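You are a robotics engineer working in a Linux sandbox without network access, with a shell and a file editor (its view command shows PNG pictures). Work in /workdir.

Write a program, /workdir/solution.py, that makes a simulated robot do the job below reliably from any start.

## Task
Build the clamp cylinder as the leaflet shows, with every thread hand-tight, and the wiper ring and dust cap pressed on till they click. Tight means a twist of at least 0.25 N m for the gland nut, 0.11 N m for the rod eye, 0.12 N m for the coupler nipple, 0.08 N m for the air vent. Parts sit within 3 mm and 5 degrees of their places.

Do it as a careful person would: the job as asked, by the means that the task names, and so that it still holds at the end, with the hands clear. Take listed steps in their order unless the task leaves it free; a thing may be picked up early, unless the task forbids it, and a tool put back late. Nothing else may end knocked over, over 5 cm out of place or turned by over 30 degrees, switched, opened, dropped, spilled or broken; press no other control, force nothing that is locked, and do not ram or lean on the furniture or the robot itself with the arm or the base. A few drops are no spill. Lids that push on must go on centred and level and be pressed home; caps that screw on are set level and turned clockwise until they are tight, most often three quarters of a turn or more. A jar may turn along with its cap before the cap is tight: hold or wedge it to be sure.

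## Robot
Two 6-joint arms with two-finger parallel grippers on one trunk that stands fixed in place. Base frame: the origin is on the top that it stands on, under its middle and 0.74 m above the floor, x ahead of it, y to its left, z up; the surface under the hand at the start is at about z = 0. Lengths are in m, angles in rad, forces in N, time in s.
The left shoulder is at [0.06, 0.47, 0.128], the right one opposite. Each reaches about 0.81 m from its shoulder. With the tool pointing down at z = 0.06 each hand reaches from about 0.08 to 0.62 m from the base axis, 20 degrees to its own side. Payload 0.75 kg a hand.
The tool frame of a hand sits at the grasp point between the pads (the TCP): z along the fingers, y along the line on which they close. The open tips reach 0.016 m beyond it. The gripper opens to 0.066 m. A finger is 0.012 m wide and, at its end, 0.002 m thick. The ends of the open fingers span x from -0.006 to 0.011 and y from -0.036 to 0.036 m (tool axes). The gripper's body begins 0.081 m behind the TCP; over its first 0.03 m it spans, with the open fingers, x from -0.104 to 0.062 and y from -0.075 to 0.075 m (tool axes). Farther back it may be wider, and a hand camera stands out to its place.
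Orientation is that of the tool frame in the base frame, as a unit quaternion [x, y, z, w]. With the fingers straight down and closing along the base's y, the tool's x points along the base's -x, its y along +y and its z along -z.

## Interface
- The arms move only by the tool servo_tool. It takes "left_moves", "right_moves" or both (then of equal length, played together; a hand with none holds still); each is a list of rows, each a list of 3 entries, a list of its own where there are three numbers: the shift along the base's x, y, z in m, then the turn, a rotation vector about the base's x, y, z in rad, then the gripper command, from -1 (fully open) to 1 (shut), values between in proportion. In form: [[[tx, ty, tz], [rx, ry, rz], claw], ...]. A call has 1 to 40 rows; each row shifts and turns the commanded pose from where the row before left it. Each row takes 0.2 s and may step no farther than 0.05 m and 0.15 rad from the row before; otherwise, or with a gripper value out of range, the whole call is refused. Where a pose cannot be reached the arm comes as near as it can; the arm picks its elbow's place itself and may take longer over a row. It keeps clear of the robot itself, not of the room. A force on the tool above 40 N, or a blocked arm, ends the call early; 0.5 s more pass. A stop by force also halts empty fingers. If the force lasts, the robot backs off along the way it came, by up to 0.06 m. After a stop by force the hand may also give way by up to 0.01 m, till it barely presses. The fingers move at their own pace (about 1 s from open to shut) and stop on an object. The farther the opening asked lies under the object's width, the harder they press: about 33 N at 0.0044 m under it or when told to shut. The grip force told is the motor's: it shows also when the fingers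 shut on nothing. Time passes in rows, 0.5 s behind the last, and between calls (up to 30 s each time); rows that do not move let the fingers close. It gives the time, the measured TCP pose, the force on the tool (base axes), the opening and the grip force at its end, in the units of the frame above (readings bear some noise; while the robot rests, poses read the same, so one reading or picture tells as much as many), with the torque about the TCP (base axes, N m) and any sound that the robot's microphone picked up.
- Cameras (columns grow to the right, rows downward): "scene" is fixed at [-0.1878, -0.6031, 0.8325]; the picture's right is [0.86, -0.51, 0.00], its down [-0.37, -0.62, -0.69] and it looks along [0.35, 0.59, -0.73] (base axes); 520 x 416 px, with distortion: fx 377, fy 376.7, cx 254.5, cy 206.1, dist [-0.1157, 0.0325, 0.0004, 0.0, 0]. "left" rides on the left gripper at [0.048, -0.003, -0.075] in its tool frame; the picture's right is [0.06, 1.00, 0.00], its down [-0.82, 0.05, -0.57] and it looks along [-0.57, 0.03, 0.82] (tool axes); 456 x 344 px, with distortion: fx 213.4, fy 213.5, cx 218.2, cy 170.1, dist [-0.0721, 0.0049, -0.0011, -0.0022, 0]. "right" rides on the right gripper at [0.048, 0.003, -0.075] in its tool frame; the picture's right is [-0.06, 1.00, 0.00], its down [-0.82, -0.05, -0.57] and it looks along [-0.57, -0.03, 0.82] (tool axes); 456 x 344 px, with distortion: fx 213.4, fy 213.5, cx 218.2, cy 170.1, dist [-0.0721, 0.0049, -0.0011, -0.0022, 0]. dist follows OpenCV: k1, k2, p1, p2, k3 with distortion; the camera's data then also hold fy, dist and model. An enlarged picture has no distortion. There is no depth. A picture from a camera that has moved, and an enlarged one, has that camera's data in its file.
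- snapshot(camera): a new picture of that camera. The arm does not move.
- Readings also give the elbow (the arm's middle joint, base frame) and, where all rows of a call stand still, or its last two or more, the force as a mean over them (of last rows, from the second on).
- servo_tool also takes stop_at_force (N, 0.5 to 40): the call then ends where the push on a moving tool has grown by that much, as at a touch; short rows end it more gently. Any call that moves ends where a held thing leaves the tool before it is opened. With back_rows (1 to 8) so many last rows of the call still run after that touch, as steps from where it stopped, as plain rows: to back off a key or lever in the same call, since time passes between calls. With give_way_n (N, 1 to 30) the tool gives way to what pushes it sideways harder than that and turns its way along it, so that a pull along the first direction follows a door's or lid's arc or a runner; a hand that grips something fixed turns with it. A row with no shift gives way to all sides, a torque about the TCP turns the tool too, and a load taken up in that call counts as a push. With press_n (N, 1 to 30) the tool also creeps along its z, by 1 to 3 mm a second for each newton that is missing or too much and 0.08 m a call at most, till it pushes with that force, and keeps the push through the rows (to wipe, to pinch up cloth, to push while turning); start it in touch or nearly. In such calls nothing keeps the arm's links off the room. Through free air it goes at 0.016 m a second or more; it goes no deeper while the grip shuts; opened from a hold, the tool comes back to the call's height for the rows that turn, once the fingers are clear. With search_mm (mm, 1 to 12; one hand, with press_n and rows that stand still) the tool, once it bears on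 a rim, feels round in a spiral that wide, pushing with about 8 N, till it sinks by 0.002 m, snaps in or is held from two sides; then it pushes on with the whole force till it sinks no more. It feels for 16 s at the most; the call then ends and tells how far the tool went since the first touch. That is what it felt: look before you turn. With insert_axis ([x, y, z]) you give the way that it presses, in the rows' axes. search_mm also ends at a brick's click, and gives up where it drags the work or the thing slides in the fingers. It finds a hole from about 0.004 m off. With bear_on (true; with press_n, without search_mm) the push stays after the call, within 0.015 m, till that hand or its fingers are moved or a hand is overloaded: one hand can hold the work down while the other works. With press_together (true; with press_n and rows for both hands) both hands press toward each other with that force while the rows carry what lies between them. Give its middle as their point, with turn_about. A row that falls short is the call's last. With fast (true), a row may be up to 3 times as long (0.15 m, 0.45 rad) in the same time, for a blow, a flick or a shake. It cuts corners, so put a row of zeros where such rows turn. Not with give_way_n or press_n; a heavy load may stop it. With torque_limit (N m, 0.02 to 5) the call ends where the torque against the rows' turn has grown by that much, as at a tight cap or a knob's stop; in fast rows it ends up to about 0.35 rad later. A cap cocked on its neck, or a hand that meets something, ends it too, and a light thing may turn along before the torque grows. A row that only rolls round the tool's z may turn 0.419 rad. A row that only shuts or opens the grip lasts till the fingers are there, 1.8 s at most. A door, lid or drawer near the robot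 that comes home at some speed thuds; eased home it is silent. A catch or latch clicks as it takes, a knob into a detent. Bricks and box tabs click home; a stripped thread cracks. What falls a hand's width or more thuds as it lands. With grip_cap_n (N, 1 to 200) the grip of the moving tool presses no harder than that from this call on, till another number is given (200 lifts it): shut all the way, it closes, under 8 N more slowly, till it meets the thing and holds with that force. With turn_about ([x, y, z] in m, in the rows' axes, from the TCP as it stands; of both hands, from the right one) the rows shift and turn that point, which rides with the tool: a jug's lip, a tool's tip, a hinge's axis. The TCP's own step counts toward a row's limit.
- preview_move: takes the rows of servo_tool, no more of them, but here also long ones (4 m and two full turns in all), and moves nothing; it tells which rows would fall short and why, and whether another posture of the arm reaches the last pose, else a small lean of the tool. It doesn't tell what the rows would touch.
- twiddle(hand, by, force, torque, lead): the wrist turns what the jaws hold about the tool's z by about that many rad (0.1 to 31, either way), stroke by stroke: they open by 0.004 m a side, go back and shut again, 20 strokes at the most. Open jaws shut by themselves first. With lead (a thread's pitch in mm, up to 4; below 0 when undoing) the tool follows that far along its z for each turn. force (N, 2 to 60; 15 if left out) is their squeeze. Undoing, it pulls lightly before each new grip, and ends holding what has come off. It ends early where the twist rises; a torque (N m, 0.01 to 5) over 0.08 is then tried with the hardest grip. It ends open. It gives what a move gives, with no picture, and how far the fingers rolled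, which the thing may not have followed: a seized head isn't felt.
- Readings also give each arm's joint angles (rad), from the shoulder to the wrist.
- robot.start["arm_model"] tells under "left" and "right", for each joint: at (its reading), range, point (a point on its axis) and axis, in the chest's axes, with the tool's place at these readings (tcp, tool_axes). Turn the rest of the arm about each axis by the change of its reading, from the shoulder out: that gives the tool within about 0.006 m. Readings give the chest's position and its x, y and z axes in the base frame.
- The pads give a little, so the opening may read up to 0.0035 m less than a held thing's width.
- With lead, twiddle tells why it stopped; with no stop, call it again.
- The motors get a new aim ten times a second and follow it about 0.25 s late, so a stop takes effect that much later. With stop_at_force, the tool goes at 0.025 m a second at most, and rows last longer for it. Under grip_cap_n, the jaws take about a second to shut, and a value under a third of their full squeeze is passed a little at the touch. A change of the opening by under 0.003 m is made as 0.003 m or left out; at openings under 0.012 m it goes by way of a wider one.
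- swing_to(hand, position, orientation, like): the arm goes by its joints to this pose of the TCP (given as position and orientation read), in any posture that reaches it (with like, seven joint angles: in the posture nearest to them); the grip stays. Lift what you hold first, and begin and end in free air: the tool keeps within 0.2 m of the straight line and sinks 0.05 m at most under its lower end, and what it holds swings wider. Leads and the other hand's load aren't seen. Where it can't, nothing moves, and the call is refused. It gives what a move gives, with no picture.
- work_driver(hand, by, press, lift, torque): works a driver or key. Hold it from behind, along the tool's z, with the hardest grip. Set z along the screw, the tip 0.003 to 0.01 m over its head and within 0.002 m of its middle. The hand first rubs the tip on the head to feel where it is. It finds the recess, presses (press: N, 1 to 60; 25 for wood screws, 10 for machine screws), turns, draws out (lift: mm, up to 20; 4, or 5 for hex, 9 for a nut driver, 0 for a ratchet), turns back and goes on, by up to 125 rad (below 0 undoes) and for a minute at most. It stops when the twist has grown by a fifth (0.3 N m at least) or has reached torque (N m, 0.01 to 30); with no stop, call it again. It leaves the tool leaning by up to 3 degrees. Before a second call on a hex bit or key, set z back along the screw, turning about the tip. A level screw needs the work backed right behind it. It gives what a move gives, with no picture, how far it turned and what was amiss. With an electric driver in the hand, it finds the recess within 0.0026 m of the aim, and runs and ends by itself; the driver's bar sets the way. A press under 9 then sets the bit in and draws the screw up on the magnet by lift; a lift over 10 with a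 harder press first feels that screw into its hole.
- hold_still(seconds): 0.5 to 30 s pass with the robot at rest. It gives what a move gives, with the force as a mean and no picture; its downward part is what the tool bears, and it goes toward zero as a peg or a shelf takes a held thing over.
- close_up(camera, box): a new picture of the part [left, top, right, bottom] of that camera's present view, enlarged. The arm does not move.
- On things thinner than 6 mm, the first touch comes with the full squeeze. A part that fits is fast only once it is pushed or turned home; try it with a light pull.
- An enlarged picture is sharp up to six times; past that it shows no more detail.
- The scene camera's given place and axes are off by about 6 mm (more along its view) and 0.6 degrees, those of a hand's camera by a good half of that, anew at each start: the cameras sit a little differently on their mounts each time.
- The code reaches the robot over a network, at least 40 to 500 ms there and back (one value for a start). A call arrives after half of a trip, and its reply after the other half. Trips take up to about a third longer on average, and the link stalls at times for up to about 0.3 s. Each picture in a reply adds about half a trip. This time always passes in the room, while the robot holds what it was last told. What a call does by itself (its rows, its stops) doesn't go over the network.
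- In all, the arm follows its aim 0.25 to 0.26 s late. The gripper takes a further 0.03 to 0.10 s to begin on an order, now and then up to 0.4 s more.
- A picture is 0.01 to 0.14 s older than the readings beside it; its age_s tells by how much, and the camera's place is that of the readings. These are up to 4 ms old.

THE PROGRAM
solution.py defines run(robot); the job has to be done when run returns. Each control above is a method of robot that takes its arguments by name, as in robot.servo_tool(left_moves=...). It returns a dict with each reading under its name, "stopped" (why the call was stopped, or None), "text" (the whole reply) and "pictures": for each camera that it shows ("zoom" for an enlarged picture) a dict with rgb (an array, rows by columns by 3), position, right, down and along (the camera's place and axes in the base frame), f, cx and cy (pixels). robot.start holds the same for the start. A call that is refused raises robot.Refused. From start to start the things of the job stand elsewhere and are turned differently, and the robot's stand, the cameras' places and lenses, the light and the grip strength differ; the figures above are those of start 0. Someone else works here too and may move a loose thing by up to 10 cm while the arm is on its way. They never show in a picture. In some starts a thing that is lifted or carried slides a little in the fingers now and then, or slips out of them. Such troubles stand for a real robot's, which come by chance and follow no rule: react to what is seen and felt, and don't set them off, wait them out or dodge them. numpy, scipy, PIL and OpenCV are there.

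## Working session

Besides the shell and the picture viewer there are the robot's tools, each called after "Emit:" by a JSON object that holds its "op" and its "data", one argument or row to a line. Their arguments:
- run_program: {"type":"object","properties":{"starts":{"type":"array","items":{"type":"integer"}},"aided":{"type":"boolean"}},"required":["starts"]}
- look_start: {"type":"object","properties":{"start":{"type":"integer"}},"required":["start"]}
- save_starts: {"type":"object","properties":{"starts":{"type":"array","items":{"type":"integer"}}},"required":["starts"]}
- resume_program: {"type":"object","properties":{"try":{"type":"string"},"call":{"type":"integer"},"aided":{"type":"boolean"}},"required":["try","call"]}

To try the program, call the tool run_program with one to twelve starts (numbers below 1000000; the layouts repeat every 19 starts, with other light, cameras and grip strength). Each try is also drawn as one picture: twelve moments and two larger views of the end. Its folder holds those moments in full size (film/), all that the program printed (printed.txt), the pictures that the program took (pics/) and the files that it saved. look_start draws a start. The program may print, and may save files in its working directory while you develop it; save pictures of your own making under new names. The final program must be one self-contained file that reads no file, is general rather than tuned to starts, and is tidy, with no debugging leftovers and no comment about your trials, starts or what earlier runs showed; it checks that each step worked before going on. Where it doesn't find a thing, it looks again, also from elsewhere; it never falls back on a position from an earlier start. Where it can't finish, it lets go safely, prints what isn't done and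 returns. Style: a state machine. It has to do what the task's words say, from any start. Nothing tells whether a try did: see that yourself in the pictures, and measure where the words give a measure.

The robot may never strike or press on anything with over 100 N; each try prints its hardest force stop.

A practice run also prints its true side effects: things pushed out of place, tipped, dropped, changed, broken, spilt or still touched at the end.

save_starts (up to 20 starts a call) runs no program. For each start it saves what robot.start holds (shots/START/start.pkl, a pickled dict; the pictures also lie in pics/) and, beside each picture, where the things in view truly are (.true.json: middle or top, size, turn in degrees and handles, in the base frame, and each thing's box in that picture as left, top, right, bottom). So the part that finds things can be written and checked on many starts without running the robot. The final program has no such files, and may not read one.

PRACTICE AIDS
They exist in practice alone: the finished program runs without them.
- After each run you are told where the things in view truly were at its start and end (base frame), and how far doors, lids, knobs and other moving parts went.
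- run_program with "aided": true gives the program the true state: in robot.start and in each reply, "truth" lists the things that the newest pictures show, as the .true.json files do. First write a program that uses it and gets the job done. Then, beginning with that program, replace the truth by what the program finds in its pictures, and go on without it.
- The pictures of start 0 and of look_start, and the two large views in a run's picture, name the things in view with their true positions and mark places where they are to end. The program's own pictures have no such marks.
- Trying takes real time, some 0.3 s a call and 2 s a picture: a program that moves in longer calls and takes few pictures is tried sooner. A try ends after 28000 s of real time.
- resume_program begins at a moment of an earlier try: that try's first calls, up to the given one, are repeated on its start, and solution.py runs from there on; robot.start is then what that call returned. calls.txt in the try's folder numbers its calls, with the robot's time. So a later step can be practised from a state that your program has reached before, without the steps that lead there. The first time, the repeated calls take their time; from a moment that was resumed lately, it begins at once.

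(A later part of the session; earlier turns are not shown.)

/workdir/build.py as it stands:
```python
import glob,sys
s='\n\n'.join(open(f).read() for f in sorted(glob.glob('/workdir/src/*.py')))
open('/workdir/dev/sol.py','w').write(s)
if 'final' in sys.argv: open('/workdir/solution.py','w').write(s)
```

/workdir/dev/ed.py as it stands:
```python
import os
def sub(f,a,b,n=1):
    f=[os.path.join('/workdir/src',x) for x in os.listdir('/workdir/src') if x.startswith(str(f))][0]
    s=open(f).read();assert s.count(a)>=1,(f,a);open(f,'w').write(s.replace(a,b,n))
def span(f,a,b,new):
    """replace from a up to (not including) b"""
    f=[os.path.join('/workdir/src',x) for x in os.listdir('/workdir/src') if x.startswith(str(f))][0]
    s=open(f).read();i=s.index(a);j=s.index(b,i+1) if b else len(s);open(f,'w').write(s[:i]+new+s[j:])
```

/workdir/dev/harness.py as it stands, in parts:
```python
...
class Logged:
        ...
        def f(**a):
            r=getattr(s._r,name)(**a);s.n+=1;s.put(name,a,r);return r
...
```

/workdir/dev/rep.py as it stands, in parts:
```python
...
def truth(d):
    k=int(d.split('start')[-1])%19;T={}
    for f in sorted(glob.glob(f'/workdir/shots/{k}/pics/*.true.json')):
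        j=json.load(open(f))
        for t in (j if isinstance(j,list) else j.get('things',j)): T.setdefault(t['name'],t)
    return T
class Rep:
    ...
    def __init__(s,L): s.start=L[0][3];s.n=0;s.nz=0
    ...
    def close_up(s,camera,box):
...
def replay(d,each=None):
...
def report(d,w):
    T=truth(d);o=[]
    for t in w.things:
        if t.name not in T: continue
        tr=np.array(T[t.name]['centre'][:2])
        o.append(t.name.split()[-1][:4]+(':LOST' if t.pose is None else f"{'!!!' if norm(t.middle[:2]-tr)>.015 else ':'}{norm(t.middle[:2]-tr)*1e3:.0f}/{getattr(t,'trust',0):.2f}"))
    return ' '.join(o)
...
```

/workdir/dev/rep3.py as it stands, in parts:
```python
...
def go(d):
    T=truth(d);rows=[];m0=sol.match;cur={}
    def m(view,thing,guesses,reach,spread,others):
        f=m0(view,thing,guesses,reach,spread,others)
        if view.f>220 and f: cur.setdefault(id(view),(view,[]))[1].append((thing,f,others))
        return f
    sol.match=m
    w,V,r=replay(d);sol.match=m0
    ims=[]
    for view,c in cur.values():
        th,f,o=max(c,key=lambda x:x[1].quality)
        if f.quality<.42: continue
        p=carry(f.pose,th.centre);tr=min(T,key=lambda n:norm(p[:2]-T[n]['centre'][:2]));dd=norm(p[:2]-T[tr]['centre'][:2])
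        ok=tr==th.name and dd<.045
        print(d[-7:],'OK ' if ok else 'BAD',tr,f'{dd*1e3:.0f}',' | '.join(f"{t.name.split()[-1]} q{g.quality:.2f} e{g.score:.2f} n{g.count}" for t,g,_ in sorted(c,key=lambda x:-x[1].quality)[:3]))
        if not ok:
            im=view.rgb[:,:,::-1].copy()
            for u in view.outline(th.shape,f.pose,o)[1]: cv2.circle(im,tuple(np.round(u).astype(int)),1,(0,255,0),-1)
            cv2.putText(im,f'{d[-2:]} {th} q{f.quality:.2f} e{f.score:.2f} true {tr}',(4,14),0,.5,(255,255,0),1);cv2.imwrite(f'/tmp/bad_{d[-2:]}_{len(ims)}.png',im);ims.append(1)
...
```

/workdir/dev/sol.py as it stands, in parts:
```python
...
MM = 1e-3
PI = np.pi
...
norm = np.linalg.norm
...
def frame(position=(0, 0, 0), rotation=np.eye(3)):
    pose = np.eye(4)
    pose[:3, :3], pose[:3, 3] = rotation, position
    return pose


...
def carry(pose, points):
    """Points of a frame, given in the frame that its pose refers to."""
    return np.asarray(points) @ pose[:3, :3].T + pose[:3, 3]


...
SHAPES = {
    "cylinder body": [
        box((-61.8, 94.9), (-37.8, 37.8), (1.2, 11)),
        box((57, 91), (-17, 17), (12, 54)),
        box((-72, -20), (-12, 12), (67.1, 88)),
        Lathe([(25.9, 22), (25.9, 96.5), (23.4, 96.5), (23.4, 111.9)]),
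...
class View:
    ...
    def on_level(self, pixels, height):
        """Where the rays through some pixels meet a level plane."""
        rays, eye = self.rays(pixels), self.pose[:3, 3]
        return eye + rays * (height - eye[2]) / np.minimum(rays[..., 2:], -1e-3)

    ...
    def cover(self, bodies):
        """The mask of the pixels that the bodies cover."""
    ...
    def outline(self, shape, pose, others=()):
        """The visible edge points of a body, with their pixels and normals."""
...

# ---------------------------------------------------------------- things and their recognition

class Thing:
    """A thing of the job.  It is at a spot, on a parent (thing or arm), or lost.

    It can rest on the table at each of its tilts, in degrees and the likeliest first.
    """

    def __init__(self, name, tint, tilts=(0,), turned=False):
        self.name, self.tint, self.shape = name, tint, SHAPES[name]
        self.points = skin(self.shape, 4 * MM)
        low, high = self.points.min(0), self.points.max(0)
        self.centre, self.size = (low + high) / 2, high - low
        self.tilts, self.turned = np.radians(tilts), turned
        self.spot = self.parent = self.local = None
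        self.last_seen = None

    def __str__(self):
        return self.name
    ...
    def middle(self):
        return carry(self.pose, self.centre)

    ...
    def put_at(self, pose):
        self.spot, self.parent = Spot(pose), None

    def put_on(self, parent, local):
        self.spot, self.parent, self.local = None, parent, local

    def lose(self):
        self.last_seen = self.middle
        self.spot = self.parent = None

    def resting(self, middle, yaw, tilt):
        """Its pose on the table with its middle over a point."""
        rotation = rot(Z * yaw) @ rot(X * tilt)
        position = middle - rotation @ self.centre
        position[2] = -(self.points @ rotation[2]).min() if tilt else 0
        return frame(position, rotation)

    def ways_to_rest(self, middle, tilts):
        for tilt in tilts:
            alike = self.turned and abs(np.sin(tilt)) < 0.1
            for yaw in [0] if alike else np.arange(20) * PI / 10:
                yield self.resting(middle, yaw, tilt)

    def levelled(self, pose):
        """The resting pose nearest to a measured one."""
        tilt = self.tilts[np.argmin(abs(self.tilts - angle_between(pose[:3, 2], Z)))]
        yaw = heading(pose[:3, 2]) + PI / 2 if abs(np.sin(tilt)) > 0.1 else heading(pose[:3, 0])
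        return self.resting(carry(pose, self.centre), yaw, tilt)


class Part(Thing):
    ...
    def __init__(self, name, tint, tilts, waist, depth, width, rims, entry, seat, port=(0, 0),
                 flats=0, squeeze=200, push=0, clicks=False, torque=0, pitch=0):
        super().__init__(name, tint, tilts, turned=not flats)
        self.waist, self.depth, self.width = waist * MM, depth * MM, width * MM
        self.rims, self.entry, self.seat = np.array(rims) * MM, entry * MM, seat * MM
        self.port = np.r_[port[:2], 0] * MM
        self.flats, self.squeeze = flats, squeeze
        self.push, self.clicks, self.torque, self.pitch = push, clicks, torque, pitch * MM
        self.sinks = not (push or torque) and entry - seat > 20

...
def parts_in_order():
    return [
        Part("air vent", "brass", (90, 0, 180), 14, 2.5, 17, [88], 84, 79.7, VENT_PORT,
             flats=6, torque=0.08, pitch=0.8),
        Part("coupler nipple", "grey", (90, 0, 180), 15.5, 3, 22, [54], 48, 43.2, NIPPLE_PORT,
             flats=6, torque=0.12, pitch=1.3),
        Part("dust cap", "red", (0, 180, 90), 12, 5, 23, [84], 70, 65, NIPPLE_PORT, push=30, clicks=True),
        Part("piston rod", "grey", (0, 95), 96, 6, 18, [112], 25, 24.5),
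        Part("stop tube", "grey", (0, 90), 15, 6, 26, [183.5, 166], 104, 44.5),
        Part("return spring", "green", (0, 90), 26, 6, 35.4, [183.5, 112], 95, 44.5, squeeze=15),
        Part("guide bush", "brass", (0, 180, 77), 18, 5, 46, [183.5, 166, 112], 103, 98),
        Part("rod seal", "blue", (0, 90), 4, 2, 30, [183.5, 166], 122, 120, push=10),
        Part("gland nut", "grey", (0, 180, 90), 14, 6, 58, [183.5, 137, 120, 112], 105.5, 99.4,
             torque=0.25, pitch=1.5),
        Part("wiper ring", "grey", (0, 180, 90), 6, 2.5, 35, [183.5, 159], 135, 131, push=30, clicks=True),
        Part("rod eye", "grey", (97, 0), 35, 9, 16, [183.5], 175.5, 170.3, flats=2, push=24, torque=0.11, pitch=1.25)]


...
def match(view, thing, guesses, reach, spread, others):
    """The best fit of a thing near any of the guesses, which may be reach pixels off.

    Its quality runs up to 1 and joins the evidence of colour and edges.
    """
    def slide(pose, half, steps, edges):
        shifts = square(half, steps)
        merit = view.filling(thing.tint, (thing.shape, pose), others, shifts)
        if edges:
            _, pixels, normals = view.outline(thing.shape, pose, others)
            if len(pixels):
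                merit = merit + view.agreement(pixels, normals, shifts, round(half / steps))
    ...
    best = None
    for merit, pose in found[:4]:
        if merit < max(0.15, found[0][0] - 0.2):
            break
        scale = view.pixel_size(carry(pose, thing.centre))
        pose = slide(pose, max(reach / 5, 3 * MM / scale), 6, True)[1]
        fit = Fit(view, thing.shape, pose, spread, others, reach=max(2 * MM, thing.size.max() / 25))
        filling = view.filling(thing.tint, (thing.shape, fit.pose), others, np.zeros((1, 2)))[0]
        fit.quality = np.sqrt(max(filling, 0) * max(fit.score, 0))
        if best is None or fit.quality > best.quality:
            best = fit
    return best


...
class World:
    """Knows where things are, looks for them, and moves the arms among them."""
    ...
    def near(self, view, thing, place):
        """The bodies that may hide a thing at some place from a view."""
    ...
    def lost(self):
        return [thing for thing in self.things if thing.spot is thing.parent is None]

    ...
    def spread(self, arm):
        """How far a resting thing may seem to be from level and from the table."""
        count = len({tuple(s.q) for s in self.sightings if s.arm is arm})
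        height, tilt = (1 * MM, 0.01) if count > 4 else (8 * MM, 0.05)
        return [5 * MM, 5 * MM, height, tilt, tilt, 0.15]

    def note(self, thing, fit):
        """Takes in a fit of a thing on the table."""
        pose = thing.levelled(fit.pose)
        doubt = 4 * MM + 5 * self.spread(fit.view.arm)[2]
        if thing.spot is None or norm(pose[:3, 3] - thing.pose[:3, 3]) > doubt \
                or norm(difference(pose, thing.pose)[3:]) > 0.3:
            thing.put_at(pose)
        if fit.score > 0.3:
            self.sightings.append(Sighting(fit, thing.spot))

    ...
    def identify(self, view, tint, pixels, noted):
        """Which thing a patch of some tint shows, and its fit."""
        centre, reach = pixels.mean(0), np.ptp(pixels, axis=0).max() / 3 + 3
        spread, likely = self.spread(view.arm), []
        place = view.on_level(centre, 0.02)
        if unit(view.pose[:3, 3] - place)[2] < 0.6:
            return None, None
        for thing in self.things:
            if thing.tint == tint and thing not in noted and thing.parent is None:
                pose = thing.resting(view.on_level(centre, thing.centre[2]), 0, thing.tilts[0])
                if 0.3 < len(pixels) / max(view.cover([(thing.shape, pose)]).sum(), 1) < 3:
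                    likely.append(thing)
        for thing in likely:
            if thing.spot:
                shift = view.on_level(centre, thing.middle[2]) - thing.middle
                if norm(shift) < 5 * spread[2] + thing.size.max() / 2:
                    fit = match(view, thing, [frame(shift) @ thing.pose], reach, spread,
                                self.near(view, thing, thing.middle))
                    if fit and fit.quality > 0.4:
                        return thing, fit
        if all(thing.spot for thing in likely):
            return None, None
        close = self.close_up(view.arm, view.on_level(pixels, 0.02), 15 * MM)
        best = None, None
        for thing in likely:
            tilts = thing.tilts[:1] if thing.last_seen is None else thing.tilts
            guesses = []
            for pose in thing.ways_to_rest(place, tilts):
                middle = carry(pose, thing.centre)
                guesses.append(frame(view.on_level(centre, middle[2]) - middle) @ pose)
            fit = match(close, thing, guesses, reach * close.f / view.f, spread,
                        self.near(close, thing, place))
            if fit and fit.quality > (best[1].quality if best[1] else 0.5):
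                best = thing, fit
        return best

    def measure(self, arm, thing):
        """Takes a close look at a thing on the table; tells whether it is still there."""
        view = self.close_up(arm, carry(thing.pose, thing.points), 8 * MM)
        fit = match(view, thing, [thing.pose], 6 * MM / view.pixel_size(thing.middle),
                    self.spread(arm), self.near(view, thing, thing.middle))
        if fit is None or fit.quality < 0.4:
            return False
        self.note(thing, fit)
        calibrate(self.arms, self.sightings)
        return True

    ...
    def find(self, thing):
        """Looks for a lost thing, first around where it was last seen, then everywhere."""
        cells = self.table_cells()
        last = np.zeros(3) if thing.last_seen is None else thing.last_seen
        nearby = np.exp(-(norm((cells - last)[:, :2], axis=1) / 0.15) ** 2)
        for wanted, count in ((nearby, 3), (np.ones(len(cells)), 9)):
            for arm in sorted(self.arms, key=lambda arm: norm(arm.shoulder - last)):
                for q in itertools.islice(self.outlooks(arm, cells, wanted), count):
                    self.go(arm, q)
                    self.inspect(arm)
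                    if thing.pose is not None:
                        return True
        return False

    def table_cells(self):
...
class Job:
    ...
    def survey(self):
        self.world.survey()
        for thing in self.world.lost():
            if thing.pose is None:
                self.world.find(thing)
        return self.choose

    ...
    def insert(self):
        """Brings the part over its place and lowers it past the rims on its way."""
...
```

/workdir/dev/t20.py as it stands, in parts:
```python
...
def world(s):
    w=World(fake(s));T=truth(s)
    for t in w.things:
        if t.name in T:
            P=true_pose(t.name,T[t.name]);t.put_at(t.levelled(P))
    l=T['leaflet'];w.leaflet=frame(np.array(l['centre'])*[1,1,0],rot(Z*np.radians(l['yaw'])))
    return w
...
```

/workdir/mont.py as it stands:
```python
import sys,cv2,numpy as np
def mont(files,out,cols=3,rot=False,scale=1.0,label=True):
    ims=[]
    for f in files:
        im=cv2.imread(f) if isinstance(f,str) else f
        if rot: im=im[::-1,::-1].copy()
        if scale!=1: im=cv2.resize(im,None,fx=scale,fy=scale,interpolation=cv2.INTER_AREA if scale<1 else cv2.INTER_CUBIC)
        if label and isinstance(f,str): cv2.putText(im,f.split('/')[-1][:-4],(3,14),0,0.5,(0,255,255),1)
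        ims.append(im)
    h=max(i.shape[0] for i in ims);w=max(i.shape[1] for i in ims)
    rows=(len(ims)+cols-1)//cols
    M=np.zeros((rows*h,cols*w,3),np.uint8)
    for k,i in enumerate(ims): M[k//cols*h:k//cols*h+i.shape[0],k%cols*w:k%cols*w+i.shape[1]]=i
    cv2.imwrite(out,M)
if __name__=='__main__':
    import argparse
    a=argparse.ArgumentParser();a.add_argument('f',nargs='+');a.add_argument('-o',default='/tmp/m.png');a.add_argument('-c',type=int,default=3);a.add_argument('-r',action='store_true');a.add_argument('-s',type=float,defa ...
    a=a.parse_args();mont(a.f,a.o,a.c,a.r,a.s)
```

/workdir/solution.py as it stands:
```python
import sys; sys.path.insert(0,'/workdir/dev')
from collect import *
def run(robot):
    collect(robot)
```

View /tmp/a.png

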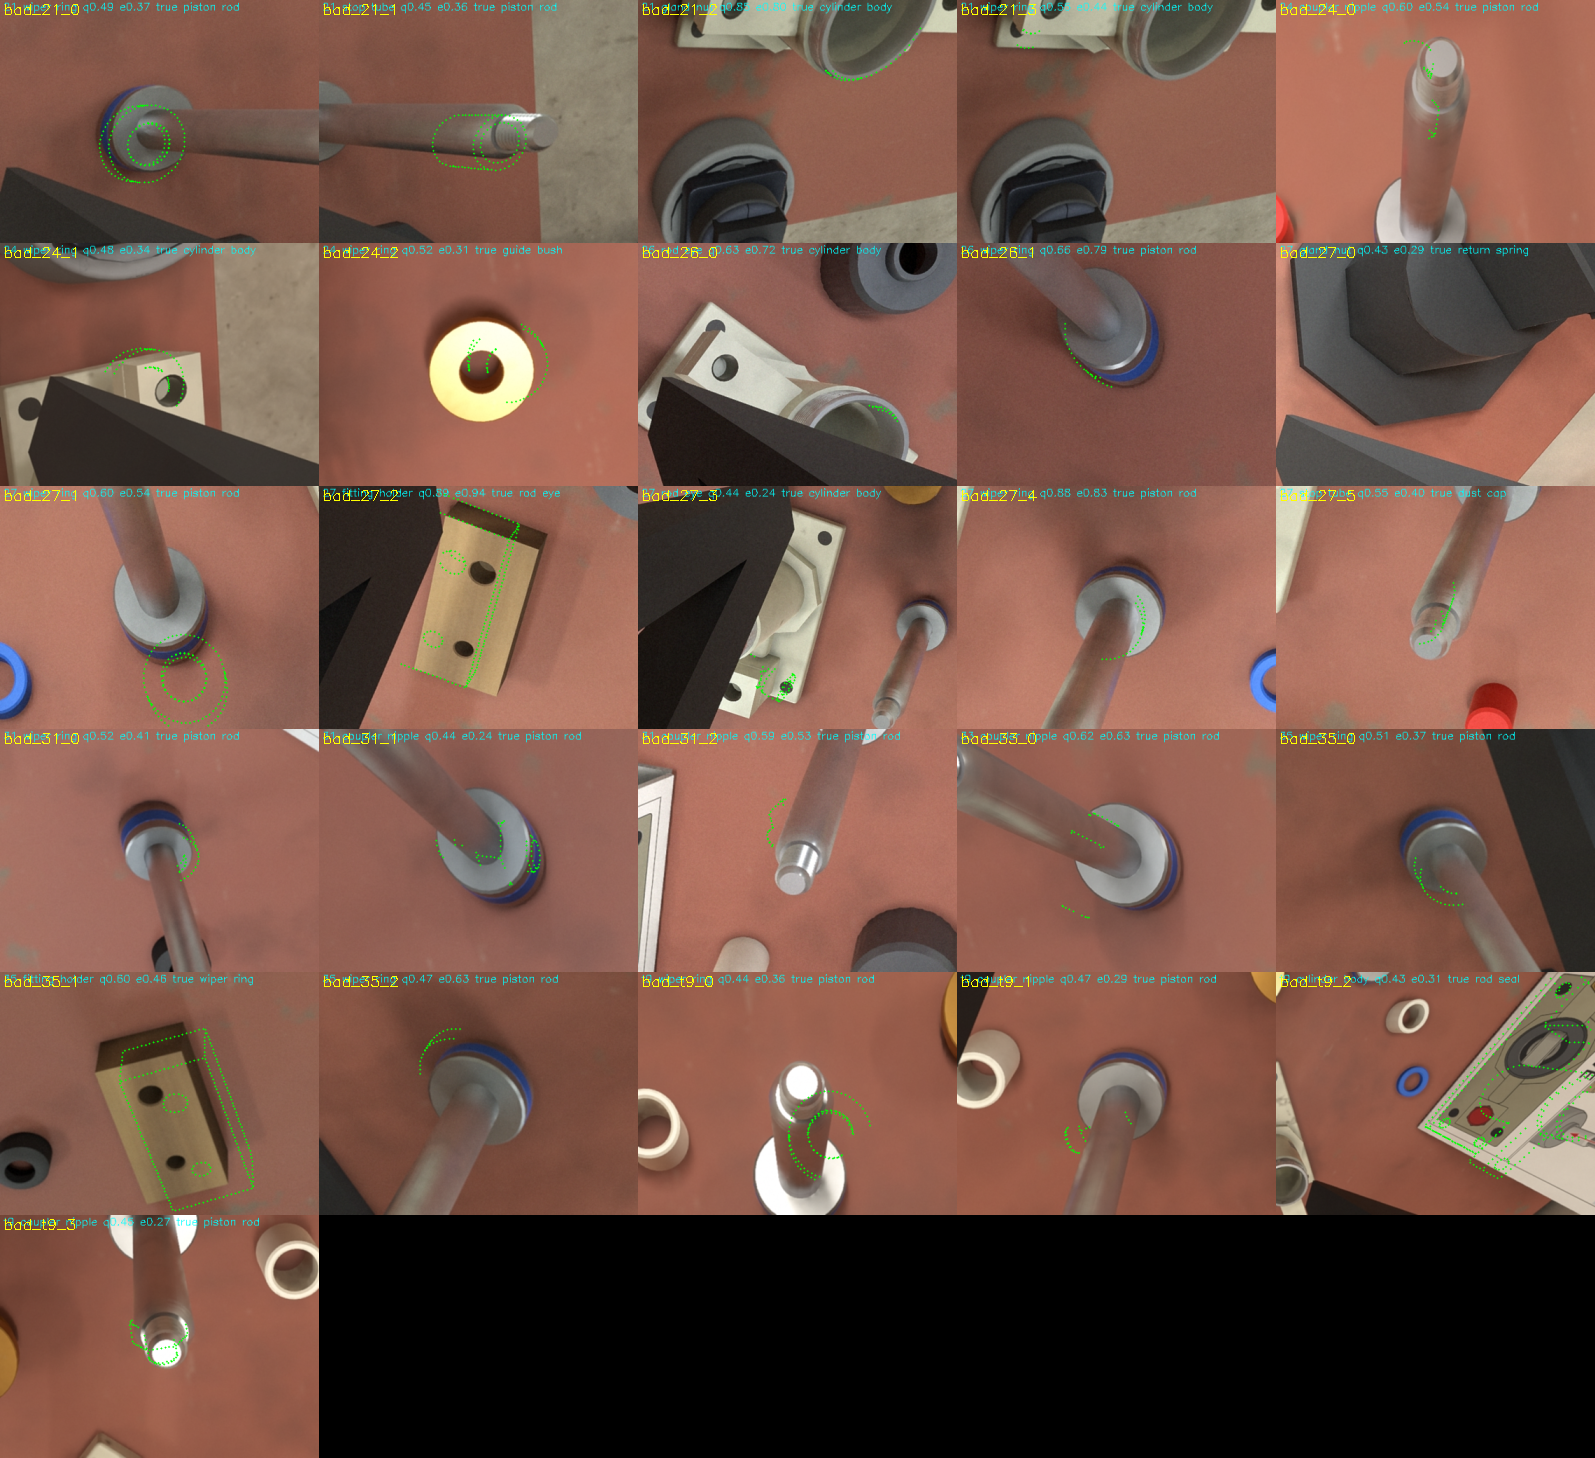

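```bash
grep OK /tmp/rep3.txt | sort -k3,4 | cut -c6-90 | awk '{$2="";print}' | cut -c1-75
```

```text
t9  air vent 10 vent q0.79 e0.68 n88
21  air vent 2 vent q0.66 e0.49 n103
24  air vent 5 vent q0.69 e0.52 n129
26  air vent 23 vent q0.64 e0.56 n98
27  air vent 18 vent q0.64 e0.46 n96
31  air vent 2 vent q0.72 e0.58 n108
33  air vent 7 vent q0.71 e0.54 n124
35  air vent 12 vent q0.71 e0.53 n140
t9  coupler nipple 11 nipple q0.58 e0.53 n135 | ring q0.05 e0.14 n59 | eye 
t9  coupler nipple 11 nipple q0.59 e0.52 n188 | ring q0.02 e0.06 n80 | eye 
t9  coupler nipple 14 nipple q0.58 e0.54 n166 | tube q0.05 e0.09 n114 | eye
t9  coupler nipple 15 nipple q0.46 e0.32 n191 | ring q0.16 e0.06 n174 | eye
t9  coupler nipple 4 nipple q0.55 e0.49 n186 | ring q0.23 e0.12 n171
t9  coupler nipple 5 nipple q0.61 e0.57 n134 | ring q0.05 e0.08 n78
21  coupler nipple 15 nipple q0.60 e0.50 n185 | ring q0.26 e0.14 n168 | eye
21  coupler nipple 2 nipple q0.59 e0.50 n213 | tube q0.07 e0.06 n115 | eye 
21  coupler nipple 3 nipple q0.65 e0.58 n176 | ring q0.05 e0.11 n74 | eye q
21  coupler nipple 6 nipple q0.60 e0.47 n209 | eye q0.05 e0.06 n214
26  coupler nipple 20 nipple q0.64 e0.72 n136 | eye q0.21 e0.13 n173 | ring
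27  coupler nipple 18 nipple q0.44 e0.27 n157 | ring q0.19 e0.10 n148 | eye
27  coupler nipple 21 nipple q0.60 e0.51 n157
31  coupler nipple 11 nipple q0.53 e0.37 n140 | rod q0.41 e0.27 n144 | tube
31  coupler nipple 4 nipple q0.57 e0.43 n218 | tube q0.11 e0.09 n136 | ring
31  coupler nipple 6 nipple q0.60 e0.49 n189 | tube q0.16 e0.15 n130 | ring
31  coupler nipple 7 nipple q0.46 e0.27 n65 | eye q0.11 e0.06 n45
31  coupler nipple 7 nipple q0.53 e0.36 n207 | eye q0.21 e0.14 n157 | ring 
31  coupler nipple 7 nipple q0.58 e0.51 n199 | ring q0.29 e0.16 n176 | tube
33  coupler nipple 6 nipple q0.52 e0.44 n138 | eye q0.19 e0.11 n178
35  coupler nipple 1 nipple q0.44 e0.33 n189 | tube q0.10 e0.03 n133
35  coupler nipple 1 nipple q0.55 e0.43 n246 | eye q0.18 e0.11 n264 | ring 
35  coupler nipple 15 nipple q0.43 e0.34 n199 | ring q0.09 e0.03 n181 | tub
35  coupler nipple 20 nipple q0.48 e0.37 n183 | ring q0.29 e0.20 n141 | eye
35  coupler nipple 3 nipple q0.48 e0.34 n211 | ring q0.23 e0.14 n149
t9  cylinder body 5 body q0.48 e0.31 n504
t9  cylinder body 6 body q0.52 e0.35 n377
21  cylinder body 5 body q0.89 e0.80 n481
24  cylinder body 19 body q0.72 e0.84 n451 | nut q0.26 e0.18 n183 | rod q0.
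26  cylinder body 9 body q0.88 e0.80 n526
27  cylinder body 15 body q0.56 e0.39 n439
31  cylinder body 5 body q0.83 e0.78 n505
31  cylinder body 9 body q0.57 e0.39 n369 | rod q0.44 e0.24 n137 | nut q0.0
33  cylinder body 8 body q0.86 e0.78 n542
35  cylinder body 21 body q0.70 e0.59 n504
t9  dust cap 11 cap q0.92 e0.86 n80
21  dust cap 4 cap q0.91 e0.86 n83
24  dust cap 11 cap q0.95 e0.93 n113
26  dust cap 10 cap q0.92 e0.85 n113
27  dust cap 8 cap q0.95 e0.93 n109
31  dust cap 24 cap q0.96 e0.92 n100
33  dust cap 6 cap q0.95 e0.93 n119
35  dust cap 12 cap q0.91 e0.84 n108
t9  fitting holder 6 holder q0.81 e0.80 n244
21  fitting holder 4 holder q0.87 e0.92 n265
24  fitting holder 4 holder q0.84 e0.93 n239
26  fitting holder 9 holder q0.83 e0.82 n254
31  fitting holder 6 holder q0.86 e0.92 n264
33  fitting holder 6 holder q0.84 e0.93 n254
t9  gland nut 8 nut q0.74 e0.77 n329 | eye q0.27 e0.17 n281 | nipple q0.21 
21  gland nut 3 nut q0.71 e0.83 n248 | nipple q0.29 e0.17 n125 | eye q0.26 
21  gland nut 7 nut q0.70 e0.72 n301 | nipple q0.21 e0.09 n168 | eye q0.20 
24  gland nut 12 nut q0.78 e0.81 n361 | nipple q0.24 e0.13 n181 | eye q0.21
26  gland nut 8 nut q0.80 e0.84 n338 | eye q0.14 e0.04 n255 | ring q0.10 e0
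27  gland nut 10 nut q0.82 e0.86 n359 | eye q0.21 e0.10 n276 | rod q0.21 e0
31  gland nut 6 nut q0.84 e0.89 n373 | eye q0.29 e0.18 n284 | rod q0.16 e0.
33  gland nut 7 nut q0.73 e0.83 n279 | nipple q0.24 e0.14 n151 | eye q0.23 
35  gland nut 11 nut q0.86 e0.89 n367 | eye q0.24 e0.13 n257 | ring q0.21 e
35  gland nut 14 nut q0.70 e0.77 n331 | eye q0.49 e0.30 n32 | rod q0.05 e0.
t9  guide bush 27 bush q0.75 e0.71 n180
21  guide bush 10 bush q0.83 e0.88 n180 | vent q0.18 e0.08 n123
24  guide bush 9 bush q0.85 e0.86 n170
26  guide bush 14 bush q0.82 e0.84 n182 | vent q0.23 e0.10 n123
27  guide bush 26 bush q0.82 e0.87 n168
31  guide bush 12 bush q0.87 e0.89 n171
33  guide bush 12 bush q0.85 e0.88 n184
35  guide bush 4 bush q0.88 e0.93 n171 | vent q0.12 e0.03 n133
t9  piston rod 21 rod q0.57 e0.70 n284 | ring q0.52 e0.45 n188 | eye q0.35 
21  piston rod 5 rod q0.44 e0.46 n238 | ring q0.38 e0.25 n169 | eye q0.32 e
24  piston rod 9 rod q0.62 e0.78 n270 | ring q0.41 e0.31 n185 | tube q0.38 
26  piston rod 10 rod q0.79 e0.77 n319 | ring q0.46 e0.40 n185 | tube q0.46
27  piston rod 7 rod q0.60 e0.63 n246 | tube q0.49 e0.33 n96 | ring q0.35 e
31  piston rod 3 rod q0.60 e0.61 n157 | nipple q0.30 e0.17 n140 | ring q0.2
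33  piston rod 7 rod q0.51 e0.45 n227 | tube q0.34 e0.17 n130 | nipple q0.2
35  piston rod 7 rod q0.65 e0.70 n240 | tube q0.40 e0.29 n90 | ring q0.38 e
t9  return spring 27 spring q0.76 e0.62 n177
21  return spring 9 spring q0.76 e0.80 n215
24  return spring 21 spring q0.88 e0.82 n199
26  return spring 5 spring q0.82 e0.75 n201
27  return spring 22 spring q0.65 e0.83 n213
31  return spring 8 spring q0.69 e0.86 n217
33  return spring 16 spring q0.82 e0.83 n208
35  return spring 22 spring q0.72 e0.69 n214
t9  rod eye 13 eye q0.68 e0.68 n190 | ring q0.41 e0.28 n129 | nipple q0.30 
21  rod eye 2 eye q0.68 e0.69 n211 | ring q0.42 e0.28 n149 | tube q0.30 e0.
24  rod eye 12 eye q0.57 e0.51 n188 | ring q0.35 e0.23 n151 | nipple q0.22 
27  rod eye 18 eye q0.73 e0.74 n162 | ring q0.48 e0.41 n129 | tube q0.37 e0
31  rod eye 3 eye q0.70 e0.72 n184 | ring q0.48 e0.42 n143 | tube q0.30 e0.
33  rod eye 11 eye q0.47 e0.32 n126 | ring q0.22 e0.13 n136
33  rod eye 5 eye q0.66 e0.67 n240 | ring q0.44 e0.30 n154 | nipple q0.32 e
35  rod eye 18 eye q0.63 e0.56 n249 | ring q0.41 e0.31 n166 | tube q0.28 e0
t9  rod seal 14 seal q0.83 e0.95 n124
21  rod seal 4 seal q0.80 e0.95 n130
24  rod seal 8 seal q0.73 e0.95 n130
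26  rod seal 8 seal q0.79 e0.94 n128
27  rod seal 23 seal q0.83 e0.93 n129
31  rod seal 2 seal q0.82 e0.95 n122
33  rod seal 8 seal q0.83 e0.96 n128
35  rod seal 10 seal q0.80 e0.91 n129
t9  stop tube 19 tube q0.74 e0.95 n136 | ring q0.42 e0.41 n179 | nipple q0.
t9  stop tube 8 tube q0.80 e0.92 n101 | ring q0.35 e0.35 n86 | nipple q0.19
21  stop tube 9 tube q0.74 e0.98 n109 | ring q0.48 e0.57 n168 | rod q0.36 e
24  stop tube 6 tube q0.68 e0.88 n144 | ring q0.43 e0.54 n188 | eye q0.27 e
26  stop tube 10 tube q0.84 e0.95 n140 | ring q0.44 e0.36 n180 | eye q0.31 
27  stop tube 18 tube q0.84 e0.94 n122 | nipple q0.30 e0.15 n198 | eye q0.2
31  stop tube 3 tube q0.86 e0.96 n113 | ring q0.45 e0.31 n163 | eye q0.36 e
33  stop tube 8 tube q0.76 e0.95 n143 | ring q0.42 e0.39 n180 | eye q0.27 e
35  stop tube 12 tube q0.84 e0.95 n109 | ring q0.42 e0.32 n164 | nipple q0.
t9  wiper ring 4 ring q0.76 e0.91 n173 | tube q0.28 e0.34 n136 | nipple q0.
21  wiper ring 3 ring q0.78 e0.93 n193 | tube q0.27 e0.18 n148 | rod q0.23 
21  wiper ring 7 ring q0.75 e0.91 n173 | eye q0.52 e0.45 n258 | tube q0.28 
27  wiper ring 18 ring q0.81 e0.91 n145 | nipple q0.22 e0.13 n159
31  wiper ring 2 ring q0.76 e0.89 n144
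31  wiper ring 3 ring q0.81 e0.91 n147 | eye q0.43 e0.40 n167 | nipple q0.2
33  wiper ring 8 ring q0.80 e0.94 n185 | eye q0.43 e0.41 n267 | tube q0.09 
35  wiper ring 17 ring q0.76 e0.85 n154 | nipple q0.22 e0.15 n173
```

```bash
cd /workdir/dev; cat > /tmp/e1.py <<'E'
import sys; sys.path.insert(0,'/workdir/dev')
from ed import *
sub(60,'''# ---------------------------------------------------------------- things and their recognition

''','''# ---------------------------------------------------------------- things and their recognition

SURE = 0.85     # the quality of a fit that leaves no doubt


''')
sub(60,'''    def __init__(self, name, tint, tilts=(0,), turned=False):
        self.name, self.tint, self.shape = name, tint, SHAPES[name]
''','''    def __init__(self, name, tint, tilts=(0,), turned=False, shiny=False):
        self.name, self.tint, self.shape = name, tint, SHAPES[name]
        self.clarity = 0.6 if shiny else 0.78   # how well it usually shows
''')
sub(60,'''        self.last_seen = None

    def __str__''','''        self.last_seen, self.trust = None, 0.0

    def __str__''')
sub(60,'''        self.spot, self.parent, self.local = None, parent, local
''','''        self.spot, self.parent, self.local, self.trust = None, parent, local, 1.0
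''')
sub(60,'''        self.last_seen = self.middle
        self.spot = self.parent = None
''','''        self.last_seen, self.trust = self.middle, 0.0
        self.spot = self.parent = None
''')
span(60,'''    def ways_to_rest(''','''    def levelled''','''    def ways_to_rest(self, view, pixel):
        """The resting poses that show its middle at a pixel, or its foot if it is slender."""
        anchors = [self.centre] + [0.15 * self.centre] * int(self.size[2] > 3 * self.size[0])
        for anchor, tilt in itertools.product(anchors, self.tilts[:1 if self.last_seen is None else None]):
            alike = self.turned and abs(np.sin(tilt)) < 0.1
            for yaw in [0] if alike else np.arange(20) * PI / 10:
                pose = self.resting(np.zeros(3), yaw, tilt)
                point = carry(pose, anchor)
                yield frame(view.on_level(pixel, point[2]) - point) @ pose

''')
sub(60,'''                 flats=0, squeeze=200, push=0, clicks=False, torque=0, pitch=0):
        super().__init__(name, tint, tilts, turned=not flats)''','''                 flats=0, shiny=False, squeeze=200, push=0, clicks=False, torque=0, pitch=0):
        super().__init__(name, tint, tilts, not flats, shiny)''')
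sub(60,'flats=6, torque=0.08','flats=6, shiny=True, torque=0.08')
sub(60,'flats=6, torque=0.12','flats=6, shiny=True, torque=0.12')
sub(60,'[112], 25, 24.5)','[112], 25, 24.5, shiny=True)')
sub(60,'175.5, 170.3, flats=2, push','175.5, 170.3,\n             flats=2, shiny=True, push')
sub(60,'Its quality runs up to 1 and joins','Its quality, about 1 for a true fit, joins')
sub(60,'max(fit.score, 0))\n','max(fit.score, 0)) / thing.clarity\n')
sub(65,'''            thing.put_at(pose)
        if fit.score > 0.3:''','''            thing.put_at(pose)
        thing.trust = max(thing.trust, fit.quality)
        if fit.score > 0.3:''')
span(65,'''        for thing in self.things:
            if thing.tint == tint and''','''    def measure(self''','''        for thing in self.things:
            if thing.tint == tint and thing not in noted and thing.parent is None:
                area = view.cover([(thing.shape, next(thing.ways_to_rest(view, centre)))]).sum()
                if (0.15 if thing.clarity < 0.7 else 0.3) < len(pixels) / max(area, 1) < 3:
                    likely.append(thing)
        for thing in likely:
            if thing.trust > SURE:
                shift = view.on_level(centre, thing.middle[2]) - thing.middle
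                if norm(shift) < 5 * spread[2] + thing.size.max() / 2:
                    fit = match(view, thing, [frame(shift) @ thing.pose, thing.pose], reach, spread,
                                self.near(view, thing, thing.middle))
                    if fit and fit.quality > 0.55:
                        return thing, fit
        if all(thing.trust > SURE for thing in likely):
            return None, None
        close = self.close_up(view.arm, view.on_level(pixels, 0.02), 15 * MM)
        best, least = (None, None), 0.7
        for thing in likely:
            fit = match(close, thing, thing.ways_to_rest(view, centre), reach * close.f / view.f, spread,
                        self.near(close, thing, place))
            if fit:
                fit.quality *= min(1, fit.count / 100) ** 0.5
                if fit.quality > least:
                    least = fit.quality
                    best = (thing, fit) if fit.quality > min(thing.trust, SURE) else (None, None)
        return best

''')
sub(65,'fit.quality < 0.4:','fit.quality < 0.55:')
sub(65,'''        last = np.zeros(3) if thing.last_seen is None else thing.last_seen
''','''        last = thing.middle if thing.spot else np.zeros(3) if thing.last_seen is None else thing.last_seen
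''')
sub(65,'''Looks for a lost thing, first''','''Looks for a lost or doubtful thing, first''')
sub(65,'''                    if thing.pose is not None:
                        return True
        return False
''','''                    if thing.trust > SURE:
                        return True
        return thing.pose is not None
''')
sub(80,'''        for thing in self.world.lost():
            if thing.pose is None:
                self.world.find(thing)
''','''        for thing in self.world.things:
            if thing.trust <= SURE:
                self.world.find(thing)
''')
E
python3 /tmp/e1.py; cd ..; python3 build.py; cd dev; sed -i 's/if f.quality<.42: continue/if f.quality<.65: continue/; s/    w,V,r=replay(d);sol.match=m0/    w,V,r=replay(d);sol.match=m0;print("RES",d[-7:],r.nz,len(w.sightings),report(d,w))/' rep3.py;  rm -f /tmp/bad_*; time (ls -d ../runs/044* | xargs -n4 -P2 python3 rep3.py > /tmp/rep3.txt); grep RES /tmp/rep3.txt; grep BAD /tmp/rep3.txt
```

```text
RES start21 30 101 body:2/1.14 hold:3/1.20 vent:3/1.09 nipp:3/1.08 cap:4/1.14 rod:1/1.06 tube:4/1.12 spri:3/1.14 bush:4/1.10 seal:3/1.09 nut:5/1.15 ring:4/0.97 eye:3/1.12
RES start24 36 102 body:1/1.09 hold:1/1.16 vent:1/1.15 nipp:1/1.05 cap:1/1.22 rod:2/1.30 tube:1/1.16 spri:1/1.13 bush:1/1.16 seal:1/1.11 nut:1/1.15 ring:2/0.98 eye:1/1.36
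RES start26 24 109 body:6/1.13 hold:6/1.17 vent:7/1.06 nipp:5/1.07 cap:6/1.18 rod:5/1.34 tube:6/1.15 spri:6/1.11 bush:6/1.16 seal:6/1.11 nut:5/1.12 ring:7/1.03 eye:7/1.14
RES start27 33 105 body:6/1.04 vent:1/1.04 nipp:6/1.00 cap:4/1.20 rod:6/1.34 tube:3/1.19 spri:6/1.12 bush:10/1.16 seal:4/1.12 nut:2/1.18 ring:1/1.02 eye:2/1.20
RES start31 23 98 body:4/1.11 hold:5/1.11 vent:5/1.20 nipp:4/1.01 cap:4/1.23 rod:5/1.16 tube:5/1.11 spri:2/1.08 bush:1/1.11 seal:4/1.12 nut:4/1.16 ring:5/0.98 eye!!!349/0.96
RES start33 29 110 body:6/1.12 hold:9/1.16 vent:8/1.18 nipp!!!60/0.88 cap:8/1.21 rod:7/1.35 tube:5/1.15 spri:5/1.17 bush:6/1.13 seal:4/1.13 nut:9/1.16 ring:7/1.03 eye:11/1.14
RES start35 33 94 body:8/1.08 vent:4/1.17 nipp:3/0.94 cap:6/1.17 rod:8/1.08 tube:4/1.12 spri:11/1.11 bush:9/1.13 seal:6/1.12 nut:6/1.21 ring:0/0.97 eye:8/1.31
RES _start9 40 90 body:4/1.06 hold:2/1.15 vent:2/1.25 nipp:3/0.98 cap:3/1.07 rod:3/1.29 tube:3/1.09 spri:2/1.13 bush:3/1.08 seal:3/1.09 nut:3/1.15 ring:3/0.98 eye:3/1.15
start21 BAD cylinder body 35 rod q0.70 e0.22 n95 | nut q0.62 e0.80 n36 | eye q0.53 e0.57 n26
start24 BAD leaflet 204 rod q0.67 e0.34 n142 | eye q0.49 e0.16 n171 | nut q0.37 e0.17 n209
start24 BAD cylinder body 61 eye q0.78 e0.35 n84 | nipple q0.60 e0.21 n111 | ring q0.51 e0.34 n68
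start24 BAD guide bush 4 eye q0.80 e0.30 n122 | ring q0.57 e0.31 n73 | nipple q0.35 e0.06 n106
start27 BAD return spring 220 rod q0.81 e0.41 n90 | eye q0.45 e0.15 n132 | nut q0.39 e0.29 n51
start27 BAD piston rod 31 ring q0.77 e0.54 n190 | eye q0.62 e0.25 n258 | nipple q0.45 e0.16 n245
start27 BAD piston rod 44 nipple q0.71 e0.55 n40 | eye q0.33 e0.16 n122 | ring q0.19 e0.12 n73
start27 BAD rod eye 69 holder q1.15 e0.93 n191
start27 BAD piston rod 12 ring q0.71 e0.75 n44 | tube q0.63 e0.33 n82 | nipple q0.36 e0.08 n86
start31 BAD cylinder body 43 rod q0.69 e0.27 n144 | nut q0.24 e0.06 n121 | ring q0.19 e0.05 n101
start31 BAD piston rod 10 eye q0.96 e0.38 n115 | ring q0.83 e0.55 n88 | nipple q0.62 e0.24 n142
start35 BAD wiper ring 111 holder q1.07 e0.91 n240
real	2m11.484s
user	4m15.710s
sys	0m1.706s
```

```bash
cd /workdir/dev; python3 ../mont.py /tmp/bad_*.png -c 4 -s 0.7 -o /tmp/a.png; grep -E "start33.*nipple q0.[789]" /tmp/rep3.txt; grep -E "OK  (rod eye|piston rod)" /tmp/rep3.txt | cut -c1-90
```

```text
start33 OK  coupler nipple 6 nipple q0.88 e0.44 n137 | eye q0.25 e0.07 n190
start21 OK  piston rod 5 rod q1.06 e0.79 n220 | ring q0.63 e0.37 n169 | eye q0.61 e0.23 n2
start21 OK  rod eye 2 eye q1.12 e0.69 n211 | ring q0.53 e0.28 n149 | nipple q0.48 e0.14 n1
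start24 OK  piston rod 9 rod q1.03 e0.78 n270 | eye q0.58 e0.25 n255 | ring q0.53 e0.31 n1
start24 OK  rod eye 9 eye q1.03 e0.60 n217 | ring q0.43 e0.24 n151 | nipple q0.39 e0.10 n1
start24 OK  piston rod 6 rod q1.02 e0.83 n139 | nipple q0.54 e0.23 n48 | eye q0.18 e0.25 n
start26 OK  piston rod 10 rod q1.34 e0.77 n319 | ring q0.59 e0.40 n185 | tube q0.59 e0.41 
start26 OK  rod eye 10 eye q1.14 e0.71 n199 | ring q0.43 e0.18 n138 | nipple q0.42 e0.11 n
start27 OK  piston rod 7 rod q0.98 e0.73 n231 | ring q0.65 e0.40 n193 | eye q0.58 e0.26 n2
start27 OK  rod eye 8 eye q1.20 e0.74 n162 | ring q0.60 e0.41 n129 | tube q0.47 e0.22 n87
start31 OK  piston rod 3 rod q1.00 e0.61 n157 | nipple q0.49 e0.17 n140 | eye q0.35 e0.08 
start33 OK  piston rod 6 rod q0.98 e0.58 n227 | nipple q0.49 e0.13 n204 | tube q0.43 e0.17
start33 OK  rod eye 7 eye q0.94 e0.49 n156 | nipple q0.41 e0.11 n157 | ring q0.26 e0.11 n1
start35 OK  rod eye 18 eye q1.04 e0.56 n249 | ring q0.53 e0.31 n166 | rod q0.43 e0.27 n165
start35 OK  piston rod 7 rod q1.08 e0.70 n240 | eye q0.52 e0.20 n176 | ring q0.49 e0.27 n1
start35 OK  piston rod 12 rod q1.06 e0.72 n183 | eye q0.74 e0.37 n118 | nipple q0.64 e0.19
_start9 OK  piston rod 21 rod q0.95 e0.70 n284 | ring q0.67 e0.45 n188 | eye q0.58 e0.27 n
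_start9 OK  rod eye 15 eye q1.15 e0.69 n190 | ring q0.54 e0.29 n129 | nipple q0.47 e0.15 n
```

View /tmp/a.png

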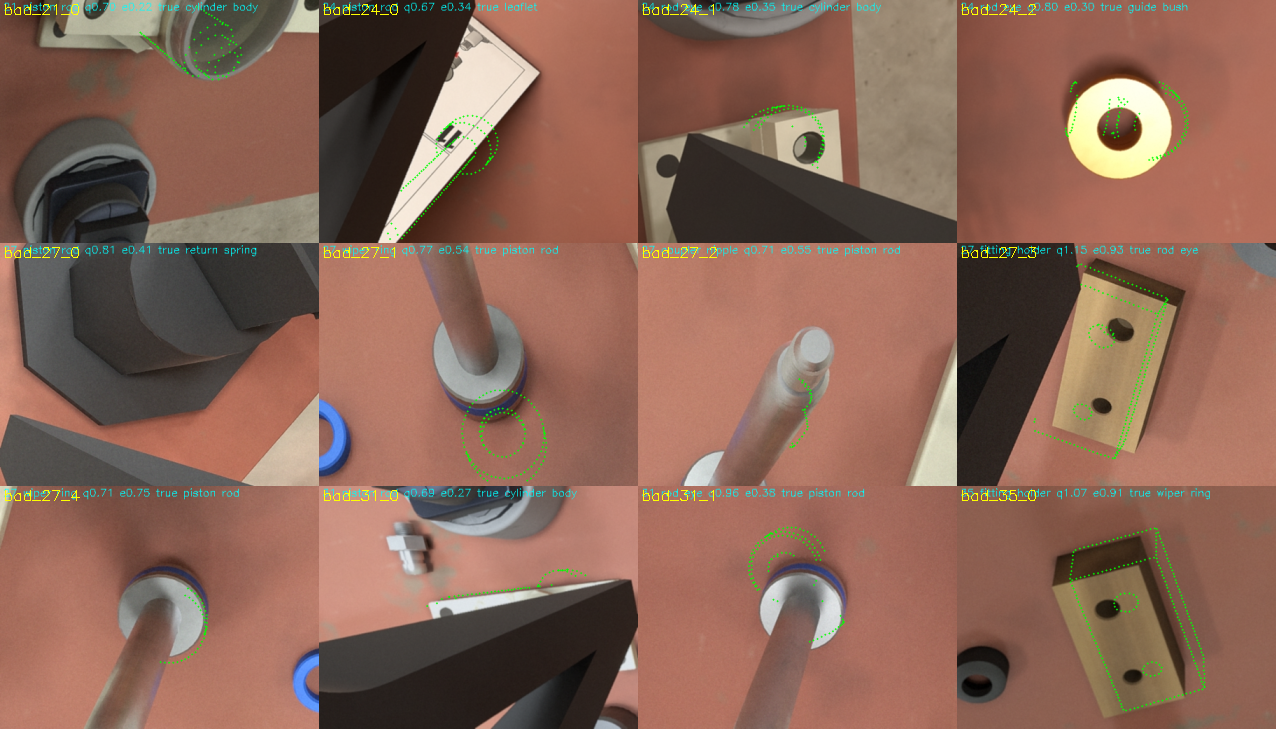

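```bash
cd /workdir/dev; cat > /tmp/e2.py <<'E'
import sys; sys.path.insert(0,'/workdir/dev')
from ed import *
sub(60,'turned=False, shiny=False):','turned=False, clarity=0.78):')
sub(60,'''        self.clarity = 0.6 if shiny else 0.78   # how well it usually shows
''','''        self.clarity = clarity      # how well it usually shows; shiny things mirror the table
''')
sub(60,'flats=0, shiny=False,','flats=0, clarity=0.78,')
sub(60,'not flats, shiny)','not flats, clarity)')
sub(60,'flats=6, shiny=True, torque=0.08','flats=6, clarity=0.66, torque=0.08')
sub(60,'flats=6, shiny=True, torque=0.12','flats=6, clarity=0.58, torque=0.12')
sub(60,'24.5, shiny=True)','24.5, clarity=0.63)')
sub(60,'flats=2, shiny=True,','flats=2, clarity=0.66,')
sub(65,'''                fit.quality *= min(1, fit.count / 100) ** 0.5
''','''                unhidden = len(close.outline(thing.shape, fit.pose)[0])
                fit.quality *= min(1, fit.count / max(100, 0.8 * unhidden)) ** 0.5
''')
E
python3 /tmp/e2.py; cd ..; python3 build.py; cd dev; cat > rep4.py <<'E'
from rep import *
n0=sol.World.note
def run(d):
    T=truth(d)
    def note(w,t,f):
        p=carry(f.pose,t.centre)
        if t.name in T:
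            e=norm(p[:2]-T[t.name]['centre'][:2])
            if f.view.f<220: Q.setdefault(t.name,[]).append(round(f.quality,2))
            if e>.03: print(d[-7:],'note',t,'zoom' if f.view.f>220 else 'wide',f'err {e*1e3:.0f} q{f.quality:.2f} e{f.score:.2f} n{f.count} trust {t.trust:.2f}',min(T,key=lambda n:norm(p[:2]-T[n]['centre'][:2])))
        n0(w,t,f)
    sol.World.note=note
    w,V,r=replay(d);print("RES",d[-7:],r.nz,len(w.sightings),report(d,w),flush=True)
Q={}
for d in sys.argv[1:]: run(d)
for k,v in Q.items(): print('Q',k,np.percentile(v,[0,10,50,90]).round(2),len(v))
E
ls -d ../runs/044* | xargs -n4 -P2 python3 rep4.py
```

```text
start31 note coupler nipple wide err 32 q0.55 e0.18 n77 trust 1.05 coupler nipple
start31 note return spring wide err 47 q0.95 e0.70 n22 trust 1.07 return spring
start31 note rod seal wide err 32 q0.95 e0.70 n23 trust 1.12 rod seal
RES start31 26 102 body:4/1.11 hold:5/1.11 vent:5/1.10 nipp:4/1.05 cap:5/1.23 rod:5/1.26 tube:5/1.11 spri:2/1.09 bush:1/1.11 seal:4/1.12 nut:4/1.16 ring:5/0.98 eye:5/1.13
RES start21 29 100 body:2/1.14 hold:3/1.19 vent:3/0.99 nipp:4/1.12 cap:4/1.14 rod:1/1.01 tube:4/1.12 spri:3/1.13 bush:4/1.10 seal:3/1.09 nut:5/1.15 ring:3/0.97 eye:2/1.04
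start33 note coupler nipple wide err 60 q0.58 e0.24 n33 trust 0.91 coupler nipple
start33 note return spring wide err 42 q0.89 e0.58 n36 trust 1.13 return spring
start33 note dust cap wide err 31 q1.08 e0.78 n34 trust 1.21 dust cap
start33 note air vent wide err 34 q0.67 e0.26 n41 trust 1.07 air vent
start33 note fitting holder wide err 35 q1.08 e0.78 n81 trust 1.08 fitting holder
RES start33 29 110 body:6/1.12 hold:9/1.16 vent:8/1.07 nipp!!!60/0.91 cap:8/1.21 rod:7/1.29 tube:5/1.15 spri:5/1.17 bush:6/1.13 seal:4/1.13 nut:9/1.16 ring:7/1.03 eye:11/1.04
RES start24 33 99 body:1/1.09 hold:1/1.16 vent:1/1.05 nipp:0/0.87 cap:1/1.22 rod:1/1.23 tube:1/1.16 spri:1/1.13 bush:1/1.16 seal:1/1.10 nut:1/1.13 ring:2/0.99 eye:1/1.23
RES start35 33 94 body:8/1.08 vent:4/1.07 nipp:3/0.97 cap:6/1.17 rod:8/1.03 tube:4/1.12 spri:11/1.11 bush:9/1.13 seal:6/1.12 nut:6/1.21 ring:0/0.97 eye:8/1.19
RES start26 24 109 body:6/1.13 hold:6/1.17 vent:6/0.96 nipp:5/1.10 cap:6/1.18 rod:5/1.27 tube:6/1.15 spri:6/1.11 bush:6/1.16 seal:6/1.11 nut:5/1.12 ring:7/1.03 eye:7/1.05
start27 note piston rod zoom err 361 q0.77 e0.41 n90 trust 0.00 return spring
start27 note wiper ring zoom err 411 q0.77 e0.54 n190 trust 0.00 piston rod
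RES start27 38 104 body:5/1.09 vent:1/0.95 nipp:5/1.02 cap:4/1.20 rod:5/1.26 tube:3/1.18 spri:5/1.14 bush:10/1.16 seal:4/1.12 nut:2/1.19 ring:1/1.02 eye:2/1.08
Q stop tube [0.96 1.01 1.1  1.15] 26
Q return spring [0.88 0.91 1.06 1.11] 21
Q coupler nipple [0.56 0.58 0.68 0.93] 6
Q piston rod [0.56 0.73 0.88 1.18] 28
Q guide bush [0.75 0.93 1.08 1.16] 23
Q cylinder body [0.66 0.83 1.03 1.09] 33
Q wiper ring [0.6  0.68 0.76 0.84] 32
Q rod seal [0.95 1.04 1.08 1.1 ] 39
Q gland nut [0.7  0.82 1.   1.12] 32
Q air vent [0.57 0.57 0.64 0.76] 22
Q dust cap [0.73 0.96 1.06 1.12] 34
Q rod eye [0.75 0.81 0.96 1.09] 31
Q fitting holder [0.99 1.02 1.05 1.16] 26
RES _start9 40 90 body:4/1.06 hold:2/1.15 vent:2/1.14 nipp:3/1.01 cap:3/1.07 rod:3/1.23 tube:3/1.09 spri:2/1.13 bush:3/1.08 seal:3/1.09 nut:3/1.15 ring:3/0.98 eye:3/1.05
Q stop tube [0.86 0.91 1.04 1.12] 31
Q rod seal [0.95 1.04 1.08 1.12] 27
Q cylinder body [0.87 0.97 1.02 1.07] 34
Q gland nut [0.81 0.88 1.04 1.16] 33
Q piston rod [0.79 0.86 0.98 1.17] 28
Q return spring [0.87 0.92 1.06 1.12] 24
Q wiper ring [0.62 0.66 0.78 0.87] 30
Q guide bush [0.73 0.95 1.01 1.07] 18
Q air vent [0.57 0.6  0.71 0.83] 31
Q coupler nipple [0.55 0.56 0.58 0.65] 6
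Q dust cap [0.76 0.92 1.02 1.12] 32
Q fitting holder [0.95 0.99 1.03 1.1 ] 26
Q rod eye [0.8  0.85 0.98 1.12] 26
```

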